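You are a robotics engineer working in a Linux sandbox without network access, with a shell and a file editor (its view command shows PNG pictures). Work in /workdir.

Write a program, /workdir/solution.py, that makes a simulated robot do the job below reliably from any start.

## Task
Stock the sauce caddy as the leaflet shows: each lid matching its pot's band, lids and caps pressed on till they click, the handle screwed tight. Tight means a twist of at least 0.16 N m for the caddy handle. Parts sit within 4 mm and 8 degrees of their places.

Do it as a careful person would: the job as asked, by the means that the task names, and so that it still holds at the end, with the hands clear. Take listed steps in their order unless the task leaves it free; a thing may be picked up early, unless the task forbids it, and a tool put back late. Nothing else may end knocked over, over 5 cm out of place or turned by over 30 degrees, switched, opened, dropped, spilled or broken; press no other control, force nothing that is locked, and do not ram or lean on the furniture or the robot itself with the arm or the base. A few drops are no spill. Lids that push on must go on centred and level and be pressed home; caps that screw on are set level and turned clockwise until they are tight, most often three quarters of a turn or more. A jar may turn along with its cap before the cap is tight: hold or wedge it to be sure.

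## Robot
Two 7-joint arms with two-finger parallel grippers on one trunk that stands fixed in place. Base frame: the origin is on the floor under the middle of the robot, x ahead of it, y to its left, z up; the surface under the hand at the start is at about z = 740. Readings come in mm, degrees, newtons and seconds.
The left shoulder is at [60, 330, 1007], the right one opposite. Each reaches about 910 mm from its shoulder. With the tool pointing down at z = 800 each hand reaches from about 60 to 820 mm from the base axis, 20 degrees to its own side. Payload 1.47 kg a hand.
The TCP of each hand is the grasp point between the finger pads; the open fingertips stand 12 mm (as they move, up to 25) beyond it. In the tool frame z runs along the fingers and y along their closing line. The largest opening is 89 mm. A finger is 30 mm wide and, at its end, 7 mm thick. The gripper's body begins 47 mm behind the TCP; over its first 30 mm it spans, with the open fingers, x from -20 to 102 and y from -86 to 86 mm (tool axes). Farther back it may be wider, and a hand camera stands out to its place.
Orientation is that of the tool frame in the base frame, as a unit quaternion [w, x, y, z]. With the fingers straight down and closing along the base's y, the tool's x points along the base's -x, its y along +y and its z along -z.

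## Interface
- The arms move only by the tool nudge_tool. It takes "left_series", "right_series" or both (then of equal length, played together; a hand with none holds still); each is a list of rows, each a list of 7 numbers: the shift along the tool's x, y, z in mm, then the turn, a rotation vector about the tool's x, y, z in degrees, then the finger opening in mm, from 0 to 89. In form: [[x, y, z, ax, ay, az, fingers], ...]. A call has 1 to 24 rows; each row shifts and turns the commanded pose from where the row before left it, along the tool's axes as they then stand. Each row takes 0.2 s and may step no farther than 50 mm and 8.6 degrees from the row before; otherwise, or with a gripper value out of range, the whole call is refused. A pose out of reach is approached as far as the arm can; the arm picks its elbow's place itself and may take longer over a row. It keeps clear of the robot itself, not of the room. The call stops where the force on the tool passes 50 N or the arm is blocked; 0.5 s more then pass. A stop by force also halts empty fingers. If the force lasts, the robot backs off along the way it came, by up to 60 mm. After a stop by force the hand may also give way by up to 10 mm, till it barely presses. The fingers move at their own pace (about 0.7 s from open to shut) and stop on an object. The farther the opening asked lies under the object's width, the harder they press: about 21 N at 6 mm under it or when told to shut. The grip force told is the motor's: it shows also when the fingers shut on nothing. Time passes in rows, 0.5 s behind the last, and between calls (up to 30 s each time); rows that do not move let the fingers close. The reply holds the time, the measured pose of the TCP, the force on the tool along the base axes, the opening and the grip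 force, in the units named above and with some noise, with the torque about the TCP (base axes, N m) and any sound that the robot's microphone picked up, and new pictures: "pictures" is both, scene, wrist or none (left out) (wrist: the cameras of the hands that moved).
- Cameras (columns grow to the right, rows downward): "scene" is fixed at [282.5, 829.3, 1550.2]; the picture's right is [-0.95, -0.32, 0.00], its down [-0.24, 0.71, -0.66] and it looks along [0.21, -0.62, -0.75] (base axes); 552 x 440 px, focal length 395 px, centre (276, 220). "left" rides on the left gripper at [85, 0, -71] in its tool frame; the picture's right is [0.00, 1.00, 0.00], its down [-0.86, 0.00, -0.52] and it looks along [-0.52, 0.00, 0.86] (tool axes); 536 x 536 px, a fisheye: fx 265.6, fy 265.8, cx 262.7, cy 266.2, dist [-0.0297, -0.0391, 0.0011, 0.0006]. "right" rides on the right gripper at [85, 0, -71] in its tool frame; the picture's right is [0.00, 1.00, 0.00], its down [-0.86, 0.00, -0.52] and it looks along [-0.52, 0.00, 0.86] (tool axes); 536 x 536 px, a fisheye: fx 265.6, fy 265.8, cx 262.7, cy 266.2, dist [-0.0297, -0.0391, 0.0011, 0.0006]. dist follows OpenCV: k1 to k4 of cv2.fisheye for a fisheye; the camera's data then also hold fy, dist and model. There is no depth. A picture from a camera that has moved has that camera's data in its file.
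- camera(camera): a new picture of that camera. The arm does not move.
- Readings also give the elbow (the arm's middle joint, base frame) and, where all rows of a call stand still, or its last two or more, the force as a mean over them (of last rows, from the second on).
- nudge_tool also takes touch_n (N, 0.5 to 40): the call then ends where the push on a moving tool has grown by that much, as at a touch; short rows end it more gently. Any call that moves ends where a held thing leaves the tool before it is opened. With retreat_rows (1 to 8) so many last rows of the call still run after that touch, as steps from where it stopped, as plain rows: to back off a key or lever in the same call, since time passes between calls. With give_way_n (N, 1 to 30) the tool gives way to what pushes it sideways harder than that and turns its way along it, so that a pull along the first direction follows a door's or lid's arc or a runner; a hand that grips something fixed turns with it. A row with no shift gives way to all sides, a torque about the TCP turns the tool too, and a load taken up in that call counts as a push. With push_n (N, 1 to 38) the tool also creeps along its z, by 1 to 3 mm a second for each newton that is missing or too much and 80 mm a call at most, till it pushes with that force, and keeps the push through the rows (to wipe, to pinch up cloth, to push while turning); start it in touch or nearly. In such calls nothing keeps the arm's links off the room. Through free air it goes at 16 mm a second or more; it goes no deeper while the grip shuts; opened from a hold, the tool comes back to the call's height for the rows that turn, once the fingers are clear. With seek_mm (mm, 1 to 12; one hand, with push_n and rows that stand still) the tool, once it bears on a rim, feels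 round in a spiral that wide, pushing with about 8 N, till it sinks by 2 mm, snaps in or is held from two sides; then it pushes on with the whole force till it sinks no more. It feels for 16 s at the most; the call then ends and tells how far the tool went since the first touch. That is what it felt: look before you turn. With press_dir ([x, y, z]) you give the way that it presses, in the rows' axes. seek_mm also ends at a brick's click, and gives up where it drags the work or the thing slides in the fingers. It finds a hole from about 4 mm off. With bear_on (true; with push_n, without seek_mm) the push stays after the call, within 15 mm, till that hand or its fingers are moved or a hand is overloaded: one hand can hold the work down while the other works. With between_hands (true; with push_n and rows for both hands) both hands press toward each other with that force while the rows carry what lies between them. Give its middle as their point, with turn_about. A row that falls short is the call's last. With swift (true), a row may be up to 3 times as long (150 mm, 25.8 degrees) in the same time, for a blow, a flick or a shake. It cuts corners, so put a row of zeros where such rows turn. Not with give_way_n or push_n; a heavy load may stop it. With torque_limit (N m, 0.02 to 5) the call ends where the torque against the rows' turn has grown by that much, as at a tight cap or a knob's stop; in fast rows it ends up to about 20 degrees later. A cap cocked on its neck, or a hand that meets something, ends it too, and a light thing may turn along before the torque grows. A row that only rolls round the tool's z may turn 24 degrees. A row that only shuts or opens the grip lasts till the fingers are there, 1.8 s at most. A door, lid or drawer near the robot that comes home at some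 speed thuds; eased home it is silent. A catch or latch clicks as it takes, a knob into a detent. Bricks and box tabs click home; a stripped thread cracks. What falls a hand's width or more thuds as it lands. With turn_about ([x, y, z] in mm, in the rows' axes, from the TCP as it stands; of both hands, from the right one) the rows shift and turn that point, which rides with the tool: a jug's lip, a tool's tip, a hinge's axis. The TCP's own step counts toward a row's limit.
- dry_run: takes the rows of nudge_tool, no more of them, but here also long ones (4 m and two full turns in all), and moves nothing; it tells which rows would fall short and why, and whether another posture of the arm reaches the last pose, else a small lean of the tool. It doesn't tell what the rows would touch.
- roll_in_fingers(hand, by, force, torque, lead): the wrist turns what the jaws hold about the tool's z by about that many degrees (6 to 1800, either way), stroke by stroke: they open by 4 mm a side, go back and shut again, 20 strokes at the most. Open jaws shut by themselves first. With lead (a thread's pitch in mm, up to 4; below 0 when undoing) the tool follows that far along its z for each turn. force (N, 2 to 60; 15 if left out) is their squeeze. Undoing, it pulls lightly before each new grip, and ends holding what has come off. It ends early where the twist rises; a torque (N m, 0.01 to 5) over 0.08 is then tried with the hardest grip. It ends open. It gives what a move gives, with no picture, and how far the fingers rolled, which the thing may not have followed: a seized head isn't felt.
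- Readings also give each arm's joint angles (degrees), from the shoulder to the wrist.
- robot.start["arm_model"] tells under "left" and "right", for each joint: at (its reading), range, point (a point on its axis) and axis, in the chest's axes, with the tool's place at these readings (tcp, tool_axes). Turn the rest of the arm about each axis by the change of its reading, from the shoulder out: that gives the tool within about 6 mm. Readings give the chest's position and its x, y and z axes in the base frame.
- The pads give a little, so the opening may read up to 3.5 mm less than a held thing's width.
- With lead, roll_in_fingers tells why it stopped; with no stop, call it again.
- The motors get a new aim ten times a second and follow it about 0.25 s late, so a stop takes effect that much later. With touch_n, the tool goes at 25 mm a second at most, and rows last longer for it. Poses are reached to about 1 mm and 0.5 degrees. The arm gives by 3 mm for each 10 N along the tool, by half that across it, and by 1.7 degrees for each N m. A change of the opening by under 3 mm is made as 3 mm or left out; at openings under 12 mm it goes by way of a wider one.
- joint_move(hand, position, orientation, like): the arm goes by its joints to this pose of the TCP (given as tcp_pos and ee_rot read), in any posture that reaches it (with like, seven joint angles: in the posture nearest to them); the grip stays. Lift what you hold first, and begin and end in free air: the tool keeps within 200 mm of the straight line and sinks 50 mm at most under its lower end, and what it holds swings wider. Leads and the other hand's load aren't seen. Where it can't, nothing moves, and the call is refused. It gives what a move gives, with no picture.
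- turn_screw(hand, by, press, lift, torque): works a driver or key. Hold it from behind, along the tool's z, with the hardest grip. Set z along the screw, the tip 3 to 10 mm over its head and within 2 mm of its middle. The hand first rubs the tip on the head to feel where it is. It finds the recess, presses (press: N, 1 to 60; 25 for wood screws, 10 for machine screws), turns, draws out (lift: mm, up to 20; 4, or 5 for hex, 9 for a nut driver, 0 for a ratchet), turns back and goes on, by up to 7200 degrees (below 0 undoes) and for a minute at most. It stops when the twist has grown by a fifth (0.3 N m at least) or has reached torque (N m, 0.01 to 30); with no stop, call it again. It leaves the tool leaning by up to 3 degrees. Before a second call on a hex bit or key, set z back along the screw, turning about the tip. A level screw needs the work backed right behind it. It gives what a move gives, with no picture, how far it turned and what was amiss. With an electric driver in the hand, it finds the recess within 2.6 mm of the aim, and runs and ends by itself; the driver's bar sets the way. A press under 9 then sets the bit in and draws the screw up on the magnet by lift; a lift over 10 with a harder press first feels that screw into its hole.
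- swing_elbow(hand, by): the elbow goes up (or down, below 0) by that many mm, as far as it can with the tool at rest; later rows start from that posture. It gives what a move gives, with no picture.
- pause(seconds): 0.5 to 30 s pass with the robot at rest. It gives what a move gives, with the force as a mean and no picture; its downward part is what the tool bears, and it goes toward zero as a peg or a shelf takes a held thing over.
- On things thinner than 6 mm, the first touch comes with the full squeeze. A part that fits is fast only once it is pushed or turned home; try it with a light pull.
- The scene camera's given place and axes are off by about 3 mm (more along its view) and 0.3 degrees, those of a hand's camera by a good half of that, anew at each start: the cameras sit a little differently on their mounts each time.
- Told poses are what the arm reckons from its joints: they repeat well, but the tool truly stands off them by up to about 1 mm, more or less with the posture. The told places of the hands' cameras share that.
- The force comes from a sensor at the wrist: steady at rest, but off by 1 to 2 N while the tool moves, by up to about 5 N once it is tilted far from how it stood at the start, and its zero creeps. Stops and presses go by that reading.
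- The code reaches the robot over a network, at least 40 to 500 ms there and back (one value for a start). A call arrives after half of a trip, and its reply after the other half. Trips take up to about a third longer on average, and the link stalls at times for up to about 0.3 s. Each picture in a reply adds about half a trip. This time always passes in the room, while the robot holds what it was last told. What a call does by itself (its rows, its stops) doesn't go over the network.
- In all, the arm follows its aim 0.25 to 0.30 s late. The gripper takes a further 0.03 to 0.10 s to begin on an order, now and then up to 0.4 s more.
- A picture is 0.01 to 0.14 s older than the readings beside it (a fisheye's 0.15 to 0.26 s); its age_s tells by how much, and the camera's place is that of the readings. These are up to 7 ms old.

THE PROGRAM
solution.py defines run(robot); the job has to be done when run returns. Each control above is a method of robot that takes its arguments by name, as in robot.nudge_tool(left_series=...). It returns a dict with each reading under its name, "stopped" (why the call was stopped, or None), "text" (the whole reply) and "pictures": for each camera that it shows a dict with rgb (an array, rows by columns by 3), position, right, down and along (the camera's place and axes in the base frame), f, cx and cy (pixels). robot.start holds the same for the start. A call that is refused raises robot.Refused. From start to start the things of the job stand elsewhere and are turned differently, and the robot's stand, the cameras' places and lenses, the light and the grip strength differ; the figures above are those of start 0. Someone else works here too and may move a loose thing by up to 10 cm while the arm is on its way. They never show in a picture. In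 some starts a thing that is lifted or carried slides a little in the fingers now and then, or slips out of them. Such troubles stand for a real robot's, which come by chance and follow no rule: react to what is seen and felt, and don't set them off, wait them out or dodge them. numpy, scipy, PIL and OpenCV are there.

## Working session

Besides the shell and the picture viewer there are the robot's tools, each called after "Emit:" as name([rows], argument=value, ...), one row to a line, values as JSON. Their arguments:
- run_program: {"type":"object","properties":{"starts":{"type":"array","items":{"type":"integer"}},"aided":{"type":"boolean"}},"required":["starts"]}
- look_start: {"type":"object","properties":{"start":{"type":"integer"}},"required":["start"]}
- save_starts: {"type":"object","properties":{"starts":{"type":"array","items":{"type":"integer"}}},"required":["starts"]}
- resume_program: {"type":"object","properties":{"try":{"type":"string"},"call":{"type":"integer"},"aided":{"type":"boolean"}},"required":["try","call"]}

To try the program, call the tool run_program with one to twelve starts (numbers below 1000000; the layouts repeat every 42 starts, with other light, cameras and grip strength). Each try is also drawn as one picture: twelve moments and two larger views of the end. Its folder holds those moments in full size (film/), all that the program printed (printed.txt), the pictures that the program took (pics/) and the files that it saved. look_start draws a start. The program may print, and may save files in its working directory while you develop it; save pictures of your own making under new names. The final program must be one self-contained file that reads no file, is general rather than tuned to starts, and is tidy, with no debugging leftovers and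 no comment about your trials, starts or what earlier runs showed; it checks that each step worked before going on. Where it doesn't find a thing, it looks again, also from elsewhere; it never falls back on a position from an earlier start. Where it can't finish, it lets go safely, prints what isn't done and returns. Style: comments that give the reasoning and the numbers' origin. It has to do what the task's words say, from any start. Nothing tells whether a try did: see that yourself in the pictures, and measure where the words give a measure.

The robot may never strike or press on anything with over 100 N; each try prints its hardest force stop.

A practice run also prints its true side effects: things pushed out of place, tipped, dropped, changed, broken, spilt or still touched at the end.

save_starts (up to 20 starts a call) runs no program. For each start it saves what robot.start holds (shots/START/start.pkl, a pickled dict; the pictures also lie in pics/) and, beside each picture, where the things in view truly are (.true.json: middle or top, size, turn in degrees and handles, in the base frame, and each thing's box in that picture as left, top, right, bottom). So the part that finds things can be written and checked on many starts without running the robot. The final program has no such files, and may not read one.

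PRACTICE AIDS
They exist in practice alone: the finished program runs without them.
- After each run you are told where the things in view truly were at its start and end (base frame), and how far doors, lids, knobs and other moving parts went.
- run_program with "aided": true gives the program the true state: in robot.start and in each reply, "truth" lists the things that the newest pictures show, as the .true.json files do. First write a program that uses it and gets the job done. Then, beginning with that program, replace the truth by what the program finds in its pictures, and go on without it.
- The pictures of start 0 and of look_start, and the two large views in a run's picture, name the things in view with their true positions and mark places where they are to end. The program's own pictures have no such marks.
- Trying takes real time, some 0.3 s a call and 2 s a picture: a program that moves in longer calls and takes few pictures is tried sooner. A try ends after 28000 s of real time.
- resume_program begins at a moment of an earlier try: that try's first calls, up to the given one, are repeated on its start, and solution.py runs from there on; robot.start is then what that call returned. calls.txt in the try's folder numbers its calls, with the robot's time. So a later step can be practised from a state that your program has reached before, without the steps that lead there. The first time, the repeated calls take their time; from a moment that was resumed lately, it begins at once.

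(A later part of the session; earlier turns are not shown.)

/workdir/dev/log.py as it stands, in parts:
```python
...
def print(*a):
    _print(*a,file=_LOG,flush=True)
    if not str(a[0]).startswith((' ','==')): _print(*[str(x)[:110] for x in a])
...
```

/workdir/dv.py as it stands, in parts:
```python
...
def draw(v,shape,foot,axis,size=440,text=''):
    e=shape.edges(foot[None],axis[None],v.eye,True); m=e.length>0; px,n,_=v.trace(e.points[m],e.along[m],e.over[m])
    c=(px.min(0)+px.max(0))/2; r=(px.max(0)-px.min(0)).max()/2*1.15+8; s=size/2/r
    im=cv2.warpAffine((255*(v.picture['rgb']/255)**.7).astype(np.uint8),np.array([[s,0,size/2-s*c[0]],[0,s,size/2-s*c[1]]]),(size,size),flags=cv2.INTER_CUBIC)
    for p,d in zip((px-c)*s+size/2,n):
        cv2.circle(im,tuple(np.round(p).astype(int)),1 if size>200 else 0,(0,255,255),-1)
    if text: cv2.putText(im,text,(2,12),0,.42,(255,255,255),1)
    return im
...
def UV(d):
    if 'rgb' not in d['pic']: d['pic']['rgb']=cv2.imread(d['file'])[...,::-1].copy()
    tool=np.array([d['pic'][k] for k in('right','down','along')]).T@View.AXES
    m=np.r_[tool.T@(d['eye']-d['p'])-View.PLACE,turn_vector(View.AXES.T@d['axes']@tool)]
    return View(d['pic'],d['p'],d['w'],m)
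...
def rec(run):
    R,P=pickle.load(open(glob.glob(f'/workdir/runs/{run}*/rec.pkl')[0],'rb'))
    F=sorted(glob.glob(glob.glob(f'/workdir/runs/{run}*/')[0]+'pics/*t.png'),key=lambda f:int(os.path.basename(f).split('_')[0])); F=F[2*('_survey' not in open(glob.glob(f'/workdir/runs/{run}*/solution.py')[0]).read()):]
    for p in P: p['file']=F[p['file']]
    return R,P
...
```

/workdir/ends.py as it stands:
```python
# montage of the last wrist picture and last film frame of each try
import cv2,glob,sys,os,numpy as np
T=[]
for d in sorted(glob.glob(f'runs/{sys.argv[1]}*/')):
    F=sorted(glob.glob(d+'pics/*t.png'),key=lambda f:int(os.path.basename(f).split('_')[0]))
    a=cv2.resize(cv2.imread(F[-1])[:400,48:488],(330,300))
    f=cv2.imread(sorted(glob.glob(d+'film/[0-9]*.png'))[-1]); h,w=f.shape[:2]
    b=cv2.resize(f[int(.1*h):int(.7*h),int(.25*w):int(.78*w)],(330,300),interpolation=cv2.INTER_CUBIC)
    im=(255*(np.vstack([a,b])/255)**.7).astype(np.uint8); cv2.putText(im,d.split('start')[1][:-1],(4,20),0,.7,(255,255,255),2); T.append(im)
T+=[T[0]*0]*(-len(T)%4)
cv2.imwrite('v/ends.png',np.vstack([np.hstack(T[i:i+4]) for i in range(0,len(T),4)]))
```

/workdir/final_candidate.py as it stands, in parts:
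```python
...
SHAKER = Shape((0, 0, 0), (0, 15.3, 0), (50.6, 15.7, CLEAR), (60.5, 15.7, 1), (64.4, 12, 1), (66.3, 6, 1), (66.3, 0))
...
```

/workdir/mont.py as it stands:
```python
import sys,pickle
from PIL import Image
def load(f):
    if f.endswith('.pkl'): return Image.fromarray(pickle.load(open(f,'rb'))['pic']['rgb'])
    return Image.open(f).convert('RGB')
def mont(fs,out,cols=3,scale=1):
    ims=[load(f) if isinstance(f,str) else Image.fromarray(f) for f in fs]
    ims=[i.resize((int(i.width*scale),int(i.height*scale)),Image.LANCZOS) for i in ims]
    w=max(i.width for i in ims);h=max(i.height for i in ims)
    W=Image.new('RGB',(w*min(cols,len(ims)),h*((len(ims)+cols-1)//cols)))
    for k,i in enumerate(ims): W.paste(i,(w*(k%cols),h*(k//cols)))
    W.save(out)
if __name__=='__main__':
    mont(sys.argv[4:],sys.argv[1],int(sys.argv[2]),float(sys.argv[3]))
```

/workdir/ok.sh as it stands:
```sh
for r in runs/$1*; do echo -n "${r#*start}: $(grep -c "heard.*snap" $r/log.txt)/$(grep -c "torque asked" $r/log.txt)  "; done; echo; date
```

```bash
cd /workdir && ./ok.sh 038 && python3 ends.py 038 && grep -c "JOINT" runs/038*/log.txt; grep -h -i "refus" runs/038*/log.txt | cut -c1-200 | head; cat lg.sh; ./lg.sh 038_start504040 "== salt shaker" "== pepper" | cut -c1-190 | head -120
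```

```text
504003: 8/1  504028: 8/1  504035: 8/1  504037: 8/1  504038: 8/1  504039: 8/1  504040: 8/1  
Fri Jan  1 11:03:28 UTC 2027
runs/038_start504003/log.txt:1
runs/038_start504028/log.txt:0
runs/038_start504035/log.txt:1
runs/038_start504037/log.txt:0
runs/038_start504038/log.txt:2
runs/038_start504039/log.txt:1
runs/038_start504040/log.txt:0
      JOINT right [ 330. -520. 1060.] [-34. -29.  -1. 129.  -0.  80. -34.] -> [435. 247. 891.] [ 51.  38.   3.  81.  14.  49. -44.] refused: it found no way there; nothing moved
#!/bin/bash
# lg.sh RUN_start "from regex" "to regex" : compact log
awk -v a="$2" -v b="$3" '$0~a{f=1} f&&$0~b{exit} f' runs/$1/log.txt | grep -v "^        " | sed 's/touch_n stop tcp \[[^]]*\]/ts/;s/  */ /g;s/\[ /[/g;s/ \]/]/g;s/array//g;s/the commanded pose.*//' | cut -c1-150
== salt shaker call 504 t 1092 cpu 103
 refit[120] salt shaker True 0.57->0.63 foot [538.1 479. 750.] tilt 0 moved 0.7
 hop left slant 0 w 31 foot [-0. 0. 50.7] lean 0->0 to None
 glance[122] True [-0.1 0.5 0.] 
 touch_n tcp [538.6 479.1 799.8] foot None F [-0.3 -1.2 0.3] T [19. -5. -1.] w 43.6
 picked [-0.9 0. 49.9] -0.0 w 32.0
 grip[123] d [0. -0.4 8.] da [-0. 0.2 0.] 
 aim[124] [627.8 230.5 748.] d [2.1 -1.6 0.] 
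 grip[125] d [9.2 -0.5 0.1] da [-0. 0.3 0.] 
 aim[126] [627.8 230.6 748.] d [0.1 0.1 0.] 
salt shaker: the hand fell short of a pose
salt shaker: the hand fell short of a pose
 ts foot [628.5 230.1 776.5] F [-0.3 -0.8 0.4] T [14. -8. -2.] w 32.0
== salt shaker call 531 t 1149 cpu 106
 FINDCADDY [-0.8 0. 0.] 0.0911750636229692
 refit[128] salt shaker False 0.63->0.63 foot [628.5 230.1 776.5] tilt 0 moved 0.0
 identify[129] salt shaker 0.63 [628 230 809] 0 MISSING salt shaker
 identify[130] salt shaker 0.26 [789 454 772] 51; pepper shaker 0.50 [461 -214 783] 0; oil cruet 0.44 [719 522 787] 0; vinegar cruet 0.30 [643 -329 75
 refit[131] salt shaker False 0.26->0.26 foot [766.7 443.4 751.8] tilt 51 moved 0.0
 identify[132] salt shaker 0.26 [789 454 772] 51 MISSING salt shaker
 identify[133] salt shaker 0.28 [835 453 764] 72; pepper shaker 0.54 [461 -213 783] 0; oil cruet 0.46 [719 521 787] 0; vinegar cruet 0.33 [643 -329 75
 refit[134] salt shaker False 0.28->0.28 foot [804.9 445.8 754.5] tilt 72 moved 0.0
 identify[135] salt shaker 0.28 [835 453 764] 72 MISSING salt shaker
 identify[136] salt shaker 0.26 [639 229 781] 72; pepper shaker 0.54 [461 -214 783] 0; oil cruet 0.48 [719 521 787] 0; vinegar cruet 0.36 [643 -329 75
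 refit[137] salt shaker True 0.26->0.37 foot [610.5 229.1 766.1] tilt 67 moved 3.0
 hop left slant 55 w 31 foot [-34. 0. 42.9] lean 12->55 to (([509.2, -128.7, 750.]), ([0., 0., 1.]))
 glance[139] True [-0.8 0.5 0.] 
 touch_n tcp [652. 229.3 800.5] foot None F [-1. -1.1 0.7] T [14. -16. -3.] w 43.2
 picked [-34.3 -0. 42.7] 55.1 w 31.6
 grip[140] d [0. -0.2 -0.] da [0. -0. 0.] 
 ts foot [510. -129.8 750.1] F [-0.3 -0.6 0.7] T [16. 6. 8.] w 31.6
 refit[141] salt shaker True 0.37->0.59 foot [510.5 -129.1 750.] tilt 0 moved 0.8
 hop left slant 0 w 31 foot [-0. 0. 50.7] lean 0->0 to None
 glance[143] True [-0.2 0.7 0.] 
 touch_n tcp [509.7 -129.7 800.5] foot None F [-0.7 -1.5 0.6] T [21. -10. 0.] w 43.6
 picked [-0.8 -0. 50.1] 0.6 w 31.6
 grip[144] d [0.2 -0.1 2.8] da [-0.4 -0.1 -0.] 
 aim[145] [627.3 232.1 748.] d [0.3 1.4 0.] 
 grip[146] d [0.3 -0. -0.2] da [-0.3 -0.1 0.] 
 aim[147] [627.3 231.4 748.] d [-0. -0.6 0.] 
 ts foot [627.8 231.1 761.6] F [-0.8 -1.7 0.6] T [22. -10. 0.] w 31.6
 ts foot [627.7 230.9 761.4] F [-1.6 -2. 0.7] T [23. -15. 0.] w 31.6
 ts foot [628.4 230.8 762.3] F [-1.2 -1.6 0.4] T [23. -12. 0.] w 31.6
 ts foot [628.1 231.3 761.6] F [-1.3 -1.5 0.4] T [21. -14. 0.] w 31.6
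 ts foot [628. 231.3 761.5] F [-0.8 -2.1 0.4] T [22. -15. 0.] w 31.6
 ts foot [626.8 230.4 747.6] F [-1.2 -1.9 0.8] T [28. -16. 0.] w 31.6
 glance[148] True [-0.5 -0.5 0.] 
```

View /workdir/v/ends.png

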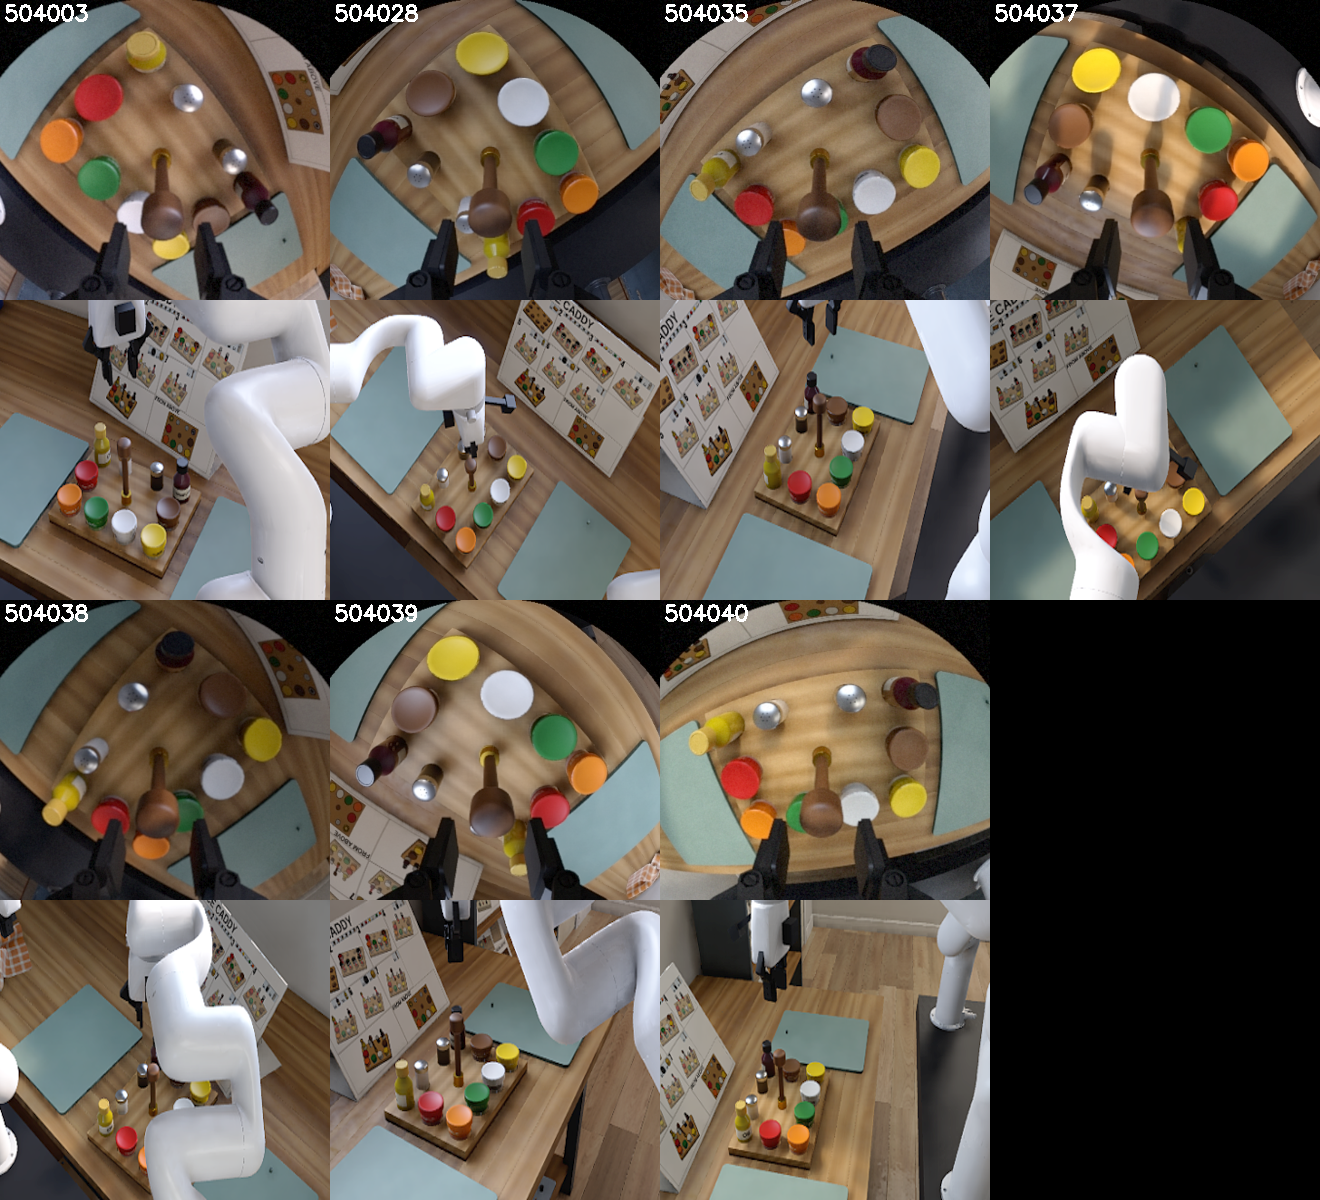

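```bash
cd /workdir && sed -n 512,535p runs/038_start504040/calls.txt | cut -c1-260; awk '/== salt shaker call 504/{f=1} /== salt shaker call 531/{exit} f' runs/038_start504040/log.txt | cut -c1-240; cat dev/log.py
```

```text
512 958.8 s joint_move
513 959.8 s nudge_tool
514 965.9 s joint_move
515 967.0 s nudge_tool
516 968.0 s nudge_tool
517 971.2 s nudge_tool
518 973.0 s nudge_tool
519 974.5 s nudge_tool
520 976.8 s joint_move
521 978.7 s nudge_tool
522 980.2 s nudge_tool
523 981.4 s nudge_tool
524 982.5 s nudge_tool
525 983.8 s nudge_tool
526 988.2 s nudge_tool
527 989.5 s nudge_tool
528 991.1 s nudge_tool
529 992.2 s nudge_tool
530 993.1 s nudge_tool
531 994.0 s nudge_tool
532 997.2 s joint_move
533 998.7 s nudge_tool
534 999.8 s nudge_tool
535 1005.6 s joint_move
== salt shaker call 504 t 1092 cpu 103
   refit[120] salt shaker True 0.57->0.63 foot [538.1 479.  750. ] tilt 0 moved 0.7
   hop left slant 0 w 31 foot [-0.   0.  50.7] lean 0->0 to None
        polish n1 0.68 d [-0.1  0.5  0. ] a 0.0
   glance[122] True [-0.1  0.5  0. ] 
       touch_n  tcp [538.6 479.1 799.8] foot None F [-0.3 -1.2  0.3] T [19. -5. -1.] w 43.6
   picked [-0.9  0.  49.9] -0.0 w 32.0
        polish n1 0.12 d [-0.1  0.2  0.2] a 0.1
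        polish n1 0.22 d [0.1 0.4 0. ] a 0.2
        polish n1 0.23 d [ 0.1 -0.3 -0. ] a 0.2
   grip[123] d [ 0.  -0.4  8. ] da [-0.   0.2  0. ] 
        caddy 0.96 [554.  185.2] -89.77 
   aim[124] [627.8 230.5 748. ] d [ 2.1 -1.6  0. ] 
        polish n1 0.16 d [ 0.  -0.1  0.1] a 0.0
        polish n1 0.18 d [ 0.5 -0.1 -0.2] a 0.1
        polish n1 0.21 d [ 0.3  0.5 -0.1] a 0.3
   grip[125] d [ 9.2 -0.5  0.1] da [-0.   0.3  0. ] 
        caddy 0.88 [554.  185.3] -89.77 
   aim[126] [627.8 230.6 748. ] d [0.1 0.1 0. ] 
         tcp [622.2 232.2 835.1] foot [630.9 230.6 777.2] F [ 1.4 -1.8  5.4] T [ 11. -21.  -2.] w 32.0
salt shaker: the hand fell short of a pose
salt shaker: the hand fell short of a pose
       touch_n stop tcp [620.4 231.7 834.5] foot [628.5 230.1 776.5] F [-0.3 -0.8  0.4] T [14. -8. -2.] w 32.0
import pickle,time,zlib
np.set_printoptions(precision=1,suppress=True,linewidth=200)
_REC=[];_T0=time.time();_TR={}
_TN={'orange pot lid':'carrot lid','green pot lid':'celery lid','white pot lid':'onion lid','yellow pot lid':'garlic lid','red pot lid':'tomato lid','brown pot lid':'walnut lid','small salt shaker':'salt shaker','small pepper shaker':'pepper shaker'}
_N=[0,0];_PICS=[];_S=[None]
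def _pack(v):
    if not hasattr(v,'n'): v.n=len(_PICS); _PICS.append(dict(file=v._f,pic={k:x for k,x in v.picture.items() if k!='rgb'},p=v.tcp,w=v._w,eye=v.eye,axes=v.axes))
    return v.n
def _wrap(cls,name):
    def deco(f):
        orig=getattr(cls,name); setattr(cls,name,lambda self,*a,**k:f(orig,self,*a,**k))
    return deco
def _state(sc): return dict(slabs=[(b.middle,b.axes,b.half) for b in [sc.caddy,sc.leaflet]+sc.mats],parts={p.name:(p.score,p.foot,p.axis,p.done) for p in sc.parts})
def _tr(p):
    t=_TR.get(p.name)
    return '' if t is None or p.foot is None else f" err {p.middle-t['centre']} ttilt {t['tilt']}"
@_wrap(View,'__init__')
def _(o,s,pic,tcp,w,m): s._w=w; o(s,pic,tcp,w,m)
@_wrap(Arm,'view')
def _(o,s): v=o(s); v._f=_N[1]-1; return v
@_wrap(Arm,'note')
def _(o,s,r):
    _N[0]+=r is not s.robot.start; _N[1]+=r is not s.robot.start and bool(r.get('pictures'))
    for t in r.get('truth') or []: _TR[_TN.get(t['name'],t['name'])]=t
    x=o(s,r)
    if r.get('heard'): print('      heard',r['heard'],'#',_N[0])
    if x and 'as much as was asked' not in x: print('      STOP #',_N[0],x)
    return x
@_wrap(Arm,'play')
def _(o,s,rows,**k):
    x=o(s,rows,**k); g=_S[0] and _S[0].grip
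    if set(k)-{'pictures'} or norm(s.force)>4:
        print('      ',','.join(k),'stop' if x else '', 'tcp',s.pos,'foot',g and s.pos+s.rot@g.foot,'F',s.force,'T',(s.torque*100).round(),'w',s.width)
        if 'seek_mm' in k: print('      ',[l for l in s.reply['text'].split('\n') if not l.startswith(('left','right','chest','time'))])
    return x
@_wrap(Arm,'call')
def _(o,s,c,**k):
    j,p=s.joints,s.pos; x=o(s,c,**k)
    if 'like' in k and (x or np.abs(s.joints-k['like']).max()>15): print('      JOINT',s.name,p.round(),j.round(),'->',np.round(k['position']),np.round(k['like']),x or s.joints.round())
    return x
@_wrap(Scene,'refit')
def _(o,s,p,views,th):
    st=_state(s); old=p.middle,p.score; x=o(s,p,views,th)
    if th or not x:
        _REC.append(('refit',p.name,[_pack(v) for v in views],st,(p.foot,p.axis),_TR.get(p.name)))
        print(f'   refit[{len(_REC)-1}] {p.name} {x} {old[1]:.2f}->{p.score:.2f} foot {p.foot} tilt {angle(p.axis,UP):.0f} moved {norm(p.middle-old[0]):.1f}'+_tr(p))
    return x
@_wrap(Scene,'identify')
def _(o,s,parts,views,*a):
    _REC.append(('identify',[p.name for p in parts],[_pack(v) for v in views],_state(s),a[:2])); x=o(s,parts,views,*a)
    if not parts: return x
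    print(f'   identify[{len(_REC)-1}]','; '.join(f'{p.name} {p.score:.2f} {None if p.foot is None else p.middle.astype(int)} {angle(p.axis,UP):.0f}' for p in parts),'MISSING' if x else '',*[p.name for p in x]); return x
@_wrap(Planner,'next_hop')
def _(o,s):
    h=o(s)
    if not h: _REC.append(('nohop',s.part.name,0,_state(s.scene))); print(f'   NOHOP[{len(_REC)-1}]'); return h
    print(f'   hop {h.arm.name} slant {90+heading(h.grip.axis[::2]):.0f} w {h.grip.width:.0f} foot {h.grip.foot} lean {angle(h.take[:,2],-UP):.0f}->{angle(h.leave[:,2],-UP):.0f} to',h.target and (h.target.foot,h.target.axis)); return h
@_wrap(Stocker,'pick')
def _(o,s,p,*h):
    o(s,p,*h); print('   picked',s.grip.foot,f'{90+heading(s.grip.axis[::2]):.1f} w',s.grip.width)
@_wrap(Matcher,'polish')
def _(o,s,f,a,**k):
    r=o(s,f,a,**k)
    if len(s.views)<3: print(f'        polish n{len(s.views)} {r.score:.2f} d {r.foot-f} a {angle(a,r.axis):.1f}')
    return r
@_wrap(Stocker,'check_grip')
def _(o,s,p):
    arm=s.arm; g=s.grip; v=o(s,p); t=_TR.get(p.name); _REC.append(('grip',p.name,[_pack(v)],tuple(g),tuple(s.grip),t))
    print(f'   grip[{len(_REC)-1}] d {s.grip.foot-g.foot} da {np.degrees(s.grip.axis-g.axis)}',t and arm.pos+arm.rot@(s.grip.foot+s.grip.axis*p.shape.height/2)-t['centre'] if t else ''); return v
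@_wrap(Scene,'fit_caddy')
def _(o,s,*a,**k):
    r=o(s,*a,**k); print(f'        caddy {r[0]:.2f}',r[1].middle[:2],f'{heading(r[1].axes[:,0]):.2f}',r[2].round(2).tolist() or ''); return r
@_wrap(Stocker,'aim')
def _(o,s,*a):
    p,views=a[-2:]; b=s.scene.seat(p); _REC.append(('aim',p.name,[_pack(v) for v in views],_state(s.scene),tuple(s.grip))); r=o(s,*a); print(f'   aim[{len(_REC)-1}]',r,'d',r-b,_tr(p.base) if p.base else ''); return r
@_wrap(Stocker,'glance')
def _(o,s,p):
    st=_state(s.scene); f=p.foot; x=o(s,p); _REC.append(('glance',p.name,[_pack(s.arm.view())],st)); print(f'   glance[{len(_REC)-1}]',x,p.foot-f,_tr(p)); return x
@_wrap(Stocker,'drag')
def _(o,s,p): print('   DRAG'); o(s,p)
@_wrap(Stocker,'find_caddy')
def _(o,s): c=s.scene.caddy; o(s); print('   FINDCADDY',s.scene.caddy.middle-c.middle,angle(c.axes[:,0],s.scene.caddy.axes[:,0]))
@_wrap(Stocker,'screw')
def _(o,s,p):
    r=s.arm.robot; f=r.roll_in_fingers
    def g(**k): x=f(**k); print('   rolled',x.get('fingers rolled'),x[k['hand']+'_tcp_pos']); return x
    r.roll_in_fingers=g; o(s,p)
@_wrap(Stocker,'stock')
def _(o,s,p,*a):
    _S[0]=s; print(f'== {p.name} call {_N[0]} t {time.time()-_T0:.0f} cpu {time.process_time():.0f}')
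    _REC.append(('stock',p.name,_N[0],_state(s.scene),[a.mount for a in s.arms])); return o(s,p,*a)
_run=run
_print=print
_LOG=open('log.txt','w')
def print(*a):
    _print(*a,file=_LOG,flush=True)
    if not str(a[0]).startswith((' ','==')): _print(*[str(x)[:110] for x in a])
def run(robot):
    try: _run(robot)
    finally:
        pickle.dump((_REC,_PICS),open('rec.pkl','wb')); print('END',_N[0],time.time()-_T0,time.process_time())
```

```bash
cd /workdir && grep -h "JOINT" runs/038*/log.txt | cut -c1-220; grep -c "fell short" runs/03[1-8]*/log.txt runs/02[6-9]*/log.txt | grep -v ":0"; cat src/60_plan.py
```

```text
      JOINT left [249. 575. 894.] [-55.  -6.  -6. 135.  11.  75.  25.] -> [502. 241. 916.] [ 11.   0.   0. 126.  -0.  55.  -4.] [-16.  -0.  28. 126.   0.  54.  -4.]
      JOINT left [ 446.  124. 1060.] [  40.   -8.  -11.  111.   -2.   78. -150.] -> [ 520.  220. 1070.] [ 13.  -1.   0. 101.   0.  80. -92.] [ 29.  -1. -16. 101.  -0.  80. -91.]
      JOINT left [468. 391. 920.] [ -8.  -8.  -0. 133.  -0.  54.  22.] -> [517. 168. 920.] [ 20.   6.  -0. 118.   0.  56. -10.] stopped (left hand): the held thing left the tool; the commanded pose is now the measured on
      JOINT right [ 330. -520. 1060.] [-34. -29.  -1. 129.  -0.  80. -34.] -> [435. 247. 891.] [ 51.  38.   3.  81.  14.  49. -44.] refused: it found no way there; nothing moved
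      JOINT left [ 484.  206. 1060.] [  35.   -8.  -18.  110.   -2.   78. -162.] -> [ 520.  220. 1070.] [ 13.  -1.   0. 101.   0.  80. -92.] [ 30.  -1. -16. 102.  -0.  80. -91.]
runs/038_start504040/log.txt:2
runs/029_start130/log.txt:1
# ---------------------------------------------------------------- choosing grips

Pose = namedtuple("Pose", "foot axis")
Grip = namedtuple("Grip", "foot axis width cost")  # a part's pose in the tool frame, and its width between the pads
Hop = namedtuple("Hop", "arm grip take leave target")  # take, leave: the tool's axes; no target: to the part's place

# How far above a part's foot the fingers may end, the best first: on its widest stretch, and clear of the caddy.
GRIP_HEIGHTS = {POT: (21, 28, 6), LID: (2.5,), SHAKER: (26, 38, 5), CRUET: (34, 20, 3, 81),
                CAP: (3, -6), HANDLE: (110, 55, 0)}


def opening_for(part):
    """6 mm of room for each finger: several times the error of a close look."""
    return 2 * (part.shape.radius + 6)


def grips_for(shape, bite):
    """Grips across the part's axis. At a slant of 0 the fingers point at its top, at 90 at its side."""
    grips = []
    for slant in (0, 12, -12, 24, -24, 36, -36, 55, -55, 72, -72, 90, -90, 108, -108, 125, -125, -140):
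        sin, cos = np.abs(level(slant)[1::-1])
        axis = level(slant - 90)[[0, 2, 1]]
        for rank, height in enumerate(GRIP_HEIGHTS[shape]):
            radius = shape.radius_at(height + np.arange(25)).max()
            # The tips, 30 mm wide, reach past the axis, but stay 2.5 mm off a table that the part lies on.
            depth = 15 if abs(slant) < 30 else min(15, (min(max(radius, 12) - 2.5, bite) - 15 * cos) / sin)
            foot = UP * (tip_depth(2 * radius) - depth) - axis * (height + depth * cos * (abs(slant) < 90) + 15 * sin)
            to_body, to_hand = (shape.distance(points, foot, axis).min() for points in (BODY, hand_points(2 * radius)))
            if to_body > 4 and to_hand > -0.5:
                grips.append(Grip(foot, axis, 2 * radius, rank / 2 + abs(slant) / 40))
    if shape in (LID, CAP):  # they are so short that, upside down, they are taken just as from the top
        grips = [grip for grip in grips if grip.axis[2] < 0.1]
        grips += [Grip(foot + axis * shape.height, -axis, width, cost + 2)
                  for foot, axis, width, cost in grips if axis[2] < -0.1]
    return grips


def presses_for(shape):
    """Ways to put the shut fingertips on the middle of a part's top: flat, or one edge where the hand has to lean."""
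    presses = []
    for slant in (0, 12, -12, 24, -24, 40, -40, 55, -55):
        axis = level(slant - 90)[[0, 2, 1]]
        top = np.array([-14 * np.sign(slant), 0, tip_depth(0)])
        presses.append(Grip(top - axis * shape.height, axis, 0, abs(slant) / 6))
    return presses


def way_in(shape, grip, rot):
    """From a grip's pose to where the fingertips are 12 mm clear of the part, as straight up as the pads allow."""
    way = unit(rot[..., 2, :] * [1, 0, 1])
    tips = np.array([[side, 0, tip_depth(grip.width)] for side in (-15, 15)])
    length = (way @ shape.shell(grip.foot, grip.axis).T).max(-1) - (way @ tips.T).min(-1) + 12
    return (rot @ way[..., None])[..., 0] * length[..., None]


def tool_pose(grip, pose, rot):
    """The tool pose, nearest to given tool axes, in which a grip holds the part in a pose."""
    rot = swing(rot @ grip.axis, pose.axis) @ rot
    return pose.foot - rot @ grip.foot, rot


class Planner:
    """Finds a way for one part from where it is to its place."""

    def __init__(self, scene, arms, part, cramped=False):
        """Where room is short, the hand may come closer, and a shallow bite lets it roll about a lying part."""
        self.scene, self.arms, self.part = scene, arms, part
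        self.grips = grips_for(part.shape, 4.5 if cramped else 25)
        self.margin = -2 if cramped else 2.5

    def options(self, pose, grips):
        """For each arm and grip, the cost of the best side to come from (inf: none will do) and its tool axes."""
        sides = level(np.arange(0, 360, 15))[:, :2] @ np.array(across(pose.axis))
        frames = np.stack([sides, np.cross(sides, pose.axis), np.broadcast_to(-pose.axis, sides.shape)], -1)
        rots = np.array([frames @ turn(level(90), 90 + heading(grip.axis[::2])) for grip in grips])
        lean, roll = angle(rots[..., 2], -UP), np.abs(90 - angle(rots[..., 1], UP))
        # Beyond 58 degrees of lean the wrist would come near the table.
        costs = np.where((lean < 58) & (roll < 25), lean / 40 + roll / 10, np.inf)
        ends = np.zeros((*costs.shape, 2, 3))
        for grip, rot, cost, end in zip(grips, rots, costs, ends):
            good = np.flatnonzero(np.isfinite(cost + grip.cost))
            cost += grip.cost
            if not len(good):
                continue
            pos, out = pose.foot - rot[good] @ grip.foot, way_in(self.part.shape, grip, rot[good])
            points = placed(hand_points(grip.width, opening_for(self.part) if grip.width else 0), pos, rot[good])
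            swept = np.concatenate([points, points[:, ::3] + out[:, None] / 2], 1)
            surfaces, things = self.scene.clearance(swept, self.part)
            clear = (surfaces > 1.2) & (things > self.margin) & ~self.arms[0].crowded(points[:, ::3])
            cost[good] += np.where(clear, np.maximum(10 - things, 0) / 4, np.inf)
            end[good] = np.stack([pos, pos + out], 1)
        costs = np.array([costs] * len(self.arms))
        good = np.isfinite(costs[0])
        if good.any():
            costs[:, good] += [self._arm_costs(arm, ends[good], rots[good]) for arm in self.arms]
        return costs.min(-1), rots[np.arange(len(grips)), costs.argmin(-1)]

    def _arm_costs(self, arm, ends, rots):
        """What it costs this arm to take the hand from one end to the other of each way in."""
        joints, awkward = arm.chain.solve(ends, rots.repeat(2, 0))
        costs = 0.5 * awkward.reshape(-1, 2).max(1)
        for pos, rot in arm.shunned:  # a trace of 2.7 is a turn of about 30 degrees
            costs += 1.5 * (norm(ends[:, 0] - pos) < 150) * (np.sum(rots * rot, (1, 2)) > 2.7)
        room = np.min(self.scene.clearance(arm.chain.under_wrist(joints[::2]), self.part), 0)
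        return np.where(room > 10, costs, np.inf)

    def stopovers(self, axes, count):
        """Poses with these axes on free spots of the mats, those nearest to the arms first."""
        shape, poses = self.part.shape, []
        for mat in self.scene.mats:
            spots = mat.world([(x, y, 5) for x in (-115, -55, 5, 65) for y in (-80, 0, 80)])
            spots = spots[np.argsort(norm(spots[:, :2] - [430, 0]))]
            for axis in axes:
                shell = shape.shell(-axis * shape.height / 2, axis)
                middles = spots - UP * shell[:, 2].min()
                points = middles[:, None] + shell
                room = np.minimum(self.scene.clearance(points, self.part)[1], 30) * mat.covers(points, -8).all(1)
                roomiest = np.argsort(-room, kind="stable")[:count]
                poses += [Pose(middles[i] - axis * shape.height / 2, axis) for i in roomiest if room[i] > 12]
        return poses

    def next_hop(self):
        """The first leg of the cheapest route. Each leg is one arm with one grip that suits both its ends.
        Stopovers are tried upright first; lying ones serve to turn a part that is awkward to get at."""
        part, grips = self.part, self.grips
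        # A part goes into its place under a nearly upright hand. The handle is turned about the tool's axis;
        # a lid or cap has to have stood upright before, where it shows which way up it is.
        limit = 1 if part.shape is HANDLE else 25 if part.base else 40
        slants = [angle(grip.axis, -UP) for grip in grips]
        last = [grip._replace(cost=grip.cost + (slant / 12 if slant < limit else np.inf))
                for grip, slant in zip(grips, slants)]
        poses = [None, Pose(part.foot, part.axis)]
        tables = [self.options(Pose(self.scene.seat(part), UP), last), self.options(poses[1], grips)]
        for axes, count, enough in (([], 0, 6), ([UP], 5, np.inf), (level(np.arange(0, 360, 45)), 2, np.inf)):
            poses += self.stopovers(axes, count)
            tables += [self.options(pose, grips) for pose in poses[len(tables):]]
            costs = np.array([cost for cost, _ in tables])
            legs = (costs[:, None] + costs).min((2, 3))
            rest = np.append(0, np.full(len(poses) - 1, np.inf))  # from each stopover on, with 4 for stopping there
            for _ in range(3):
                rest[2:] = 4 + (legs[2:] + rest).min(1)
            if (legs[1] + rest).min() < enough:
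                end = (legs[1] + rest).argmin()
                return self._hop(tables[1], tables[end], poses[end])
        return None

    def hop_away(self, point):
        """A leg that takes the part out of the way of a hand at that point."""
        here = self.options(Pose(self.part.foot, self.part.axis), self.grips)
        poses = self.stopovers([UP], 8) + self.stopovers(level(np.arange(0, 360, 90)), 3)
        hops = (self._hop(here, self.options(pose, self.grips), pose)
                for pose in poses if norm(pose.foot - point) > 150)
        return next(filter(None, hops), None) if np.isfinite(here[0]).any() else None

    def _hop(self, here, there, target):
        costs = here[0] + there[0]
        best = np.unravel_index(costs.argmin(), costs.shape)
        if np.isinf(costs[best]):
            return None
        return Hop(self.arms[best[0]], self.grips[best[1]], here[1][best], there[1][best], target)

    def best(self, pose, grips):
        """The arm, grip and tool axes that suit the part best in a pose."""
        costs, rots = self.options(pose, grips)
        arm, grip = np.unravel_index(costs.argmin(), costs.shape)
        if np.isinf(costs[arm, grip]):
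            raise Trouble("it is out of reach")
        return self.arms[arm], grips[grip], rots[arm, grip]
```

```bash
cd /workdir && cat t25.py; cat dv.py | head -60; cat > t32.py <<'E'
from dv import *
R,P=rec('038_start504040')
for k in (122,123,125,144,146):
    r=R[k]; n=r[2][0]; print(k,r[0],r[1],P[n]['file'],P[n]['p'],P[n]['w'],P[n]['eye'])
E
python3 t32.py; ls runs/038_start504040/ runs/038_start504040/film | head -40
```

```text
# replay check_grip on recorded grips: prints those that change or differ from truth
from dv import *
from types import SimpleNamespace as NS
for a in sys.argv[1:]:
    run,ks=a.split(':'); R,P=rec(run)
    for k in map(int,ks.split(',')):
        r=R[k]; v=UV(P[r[2][0]]); s=Stocker.__new__(Stocker); s.arm=NS(look=lambda:v,pos=v.tcp,rot=Rotation.from_matrix(v.tool).as_matrix(),width=r[3][2]); s.grip=Grip(*r[3]); p={p.name:p for p in parts_in_order()}[r[1]]
        s.check_grip(p); f,ax=s.held()
        print(run[9:],k,r[1],'d',(s.grip.foot-r[3][0]).round(1),round(angle(s.grip.axis,r[3][1])),r[5] and (r[5]['centre']-f-ax*p.shape.height/2).round(1))
# dev helpers
import subprocess,glob,pickle,time,sys,os
os.environ.setdefault('OMP_NUM_THREADS','1'); os.environ.setdefault('OPENBLAS_NUM_THREADS','1')
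for _f in sorted(glob.glob('/workdir/src/*.py')): exec(compile(open(_f).read(),_f,'exec'))
from mont import mont
np.set_printoptions(precision=2,suppress=True,linewidth=200)
def SV(pic,m=np.array([0,1,0,0,0,0.])):
    tool=np.array([pic[k] for k in('right','down','along')]).T@View.AXES
    return View(pic,pic['position']-tool@View.PLACE,89,m)
def shape_of(n): return LID if 'lid' in n else POT if 'pot' in n else CAP if 'cap' in n else CRUET if 'cruet' in n else SHAKER if 'shaker' in n else HANDLE
def untone(t):
    m=np.exp(t[2]); d=t[0]/.707; e=t[1]/.408; b=(3-e)/3; return np.round(m*np.array([(3-b+d)/2,(3-b-d)/2,b])).astype(int)
def draw(v,shape,foot,axis,size=440,text=''):
    e=shape.edges(foot[None],axis[None],v.eye,True); m=e.length>0; px,n,_=v.trace(e.points[m],e.along[m],e.over[m])
    c=(px.min(0)+px.max(0))/2; r=(px.max(0)-px.min(0)).max()/2*1.15+8; s=size/2/r
    im=cv2.warpAffine((255*(v.picture['rgb']/255)**.7).astype(np.uint8),np.array([[s,0,size/2-s*c[0]],[0,s,size/2-s*c[1]]]),(size,size),flags=cv2.INTER_CUBIC)
    for p,d in zip((px-c)*s+size/2,n):
        cv2.circle(im,tuple(np.round(p).astype(int)),1 if size>200 else 0,(0,255,255),-1)
    if text: cv2.putText(im,text,(2,12),0,.42,(255,255,255),1)
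    return im
TN={'orange pot lid':'carrot lid','green pot lid':'celery lid','white pot lid':'onion lid','yellow pot lid':'garlic lid','red pot lid':'tomato lid','brown pot lid':'walnut lid','small salt shaker':'salt shaker','small pepper shaker':'pepper shaker'}
def UV(d):
    if 'rgb' not in d['pic']: d['pic']['rgb']=cv2.imread(d['file'])[...,::-1].copy()
    tool=np.array([d['pic'][k] for k in('right','down','along')]).T@View.AXES
    m=np.r_[tool.T@(d['eye']-d['p'])-View.PLACE,turn_vector(View.AXES.T@d['axes']@tool)]
    return View(d['pic'],d['p'],d['w'],m)
def load(f):
    D=pickle.load(open(f,'rb')); sc=Scene(); sc.caddy,sc.leaflet,*sc.mats=[Slab(*b) for b in D['slabs']]; sc.set_mats(*sc.mats)
    for p in sc.parts:
        if p.name in D['close']: c=D['close'][p.name]; p.foot,p.axis=c['foot'],c['axis']
    D['T']={TN.get(t['name'],t['name']):t for t in D['truth'] or []}
    return D,sc
def rec(run):
    R,P=pickle.load(open(glob.glob(f'/workdir/runs/{run}*/rec.pkl')[0],'rb'))
    F=sorted(glob.glob(glob.glob(f'/workdir/runs/{run}*/')[0]+'pics/*t.png'),key=lambda f:int(os.path.basename(f).split('_')[0])); F=F[2*('_survey' not in open(glob.glob(f'/workdir/runs/{run}*/solution.py')[0]).read()):]
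    for p in P: p['file']=F[p['file']]
    return R,P
def scene_of(st):
    sc=Scene(); sc.caddy,sc.leaflet,*sc.mats=[Slab(*b) for b in st['slabs']]; sc.set_mats(*sc.mats)
    for p in sc.parts: p.score,p.foot,p.axis,p.done=st['parts'][p.name]
    sc.by={p.name:p for p in sc.parts}
    return sc
def crop(v,pt,r,size=400):
    c=v.project(np.array(pt,float)); s=size/2/r
    return cv2.warpAffine((255*(v.picture['rgb']/255)**.7).astype(np.uint8),np.array([[s,0,size/2-s*c[0]],[0,s,size/2-s*c[1]]]),(size,size),flags=cv2.INTER_CUBIC)
class Fake:
    Refused=KeyError
    def __init__(s,n,verbose=True): s.start=pickle.load(open(f'/workdir/shots/{n%42}/start.pkl','rb')); s.r=dict(s.start,stopped=None); s.v=verbose; s.arms={}; s.log=[]
    def joint_move(s,hand,position,like,orientation):
        if s.v: print('J',hand,np.array(position).round(),np.array(like).round())
        s.log.append((hand,np.array(s.r[hand+'_joint angles']),np.array(like)))
        s.r.update({hand+'_tcp_pos':position,hand+'_ee_rot':orientation,hand+'_joint angles':like}); return s.r
    def nudge_tool(s,**k):
        hand='left' if 'left_series' in k else 'right'; p=np.array(s.r[hand+'_tcp_pos']); R=Rotation.from_quat(np.roll(s.r[hand+'_ee_rot'],-1)).as_matrix()
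        for r in k[hand+'_series']: p=p+R@r[:3]; R=R@Rotation.from_rotvec(r[3:6],degrees=True).as_matrix()
        j=s.arms[hand].chain.solve(p,R)[0][0]
        if s.v: print('L',hand,p.round(),j.round())
        s.r.update({hand+'_tcp_pos':p,hand+'_ee_rot':np.roll(Rotation.from_matrix(R).as_quat(),1),hand+'_joint angles':j}); return s.r
def fake(n,sc,v=True):
    f=Fake(n,v); f.arms={h:Arm(f,h,sc) for h in('left','right')}; return f,list(f.arms.values())
122 glance salt shaker /workdir/runs/038_start504040/pics/569_left.png [538.3 479.1 853. ] 43.6 [624.05 480.82 924.55]
123 grip salt shaker /workdir/runs/038_start504040/pics/575_left.png [626.1 232.  911.8] 32.0 [709.2  211.72 983.63]
125 grip salt shaker /workdir/runs/038_start504040/pics/577_left.png [628.5 229.7 838.4] 32.0 [711.99 209.57 909.83]
144 grip salt shaker /workdir/runs/038_start504040/pics/788_left.png [627.3 231.1 911.6] 31.6 [700.35 274.81 983.91]
146 grip salt shaker /workdir/runs/038_start504040/pics/790_left.png [627.3 231.6 833.1] 31.6 [700.22 276.48 904.82]
runs/038_start504040/:
calls.txt
film
film.png
log.txt
pics
printed.txt
rec.pkl
solution.py

runs/038_start504040/film:
00_0s.png
01_45s.png
02_96s.png
03_214s.png
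04_335s.png
05_517s.png
06_746s.png
07_923s.png
08_1146s.png
09_1484s.png
10_1825s.png
11_2163s.png
```

```bash
cd /workdir && cat > t32.py <<'E'
from dv import *
R,P=rec('038_start504040')
rows=[]
for k in (123,125,144,146):
    r=R[k]; v=UV(P[r[2][0]]); rot=Rotation.from_matrix(v.tool).as_matrix()
    ims=[cv2.resize((255*(v.picture['rgb']/255)**.7).astype(np.uint8),(380,380))]
    for g,t in ((r[3],'before'),(r[4],'after')):
        ims.append(draw(v,SHAKER,v.tcp+rot@g[0],rot@g[1],380,f'{k} {t}'))
    rows.append(np.vstack(ims))
cv2.imwrite('v/a.png',np.hstack(rows)[...,::-1])
E
python3 t32.py
```

```text
(no output)
```

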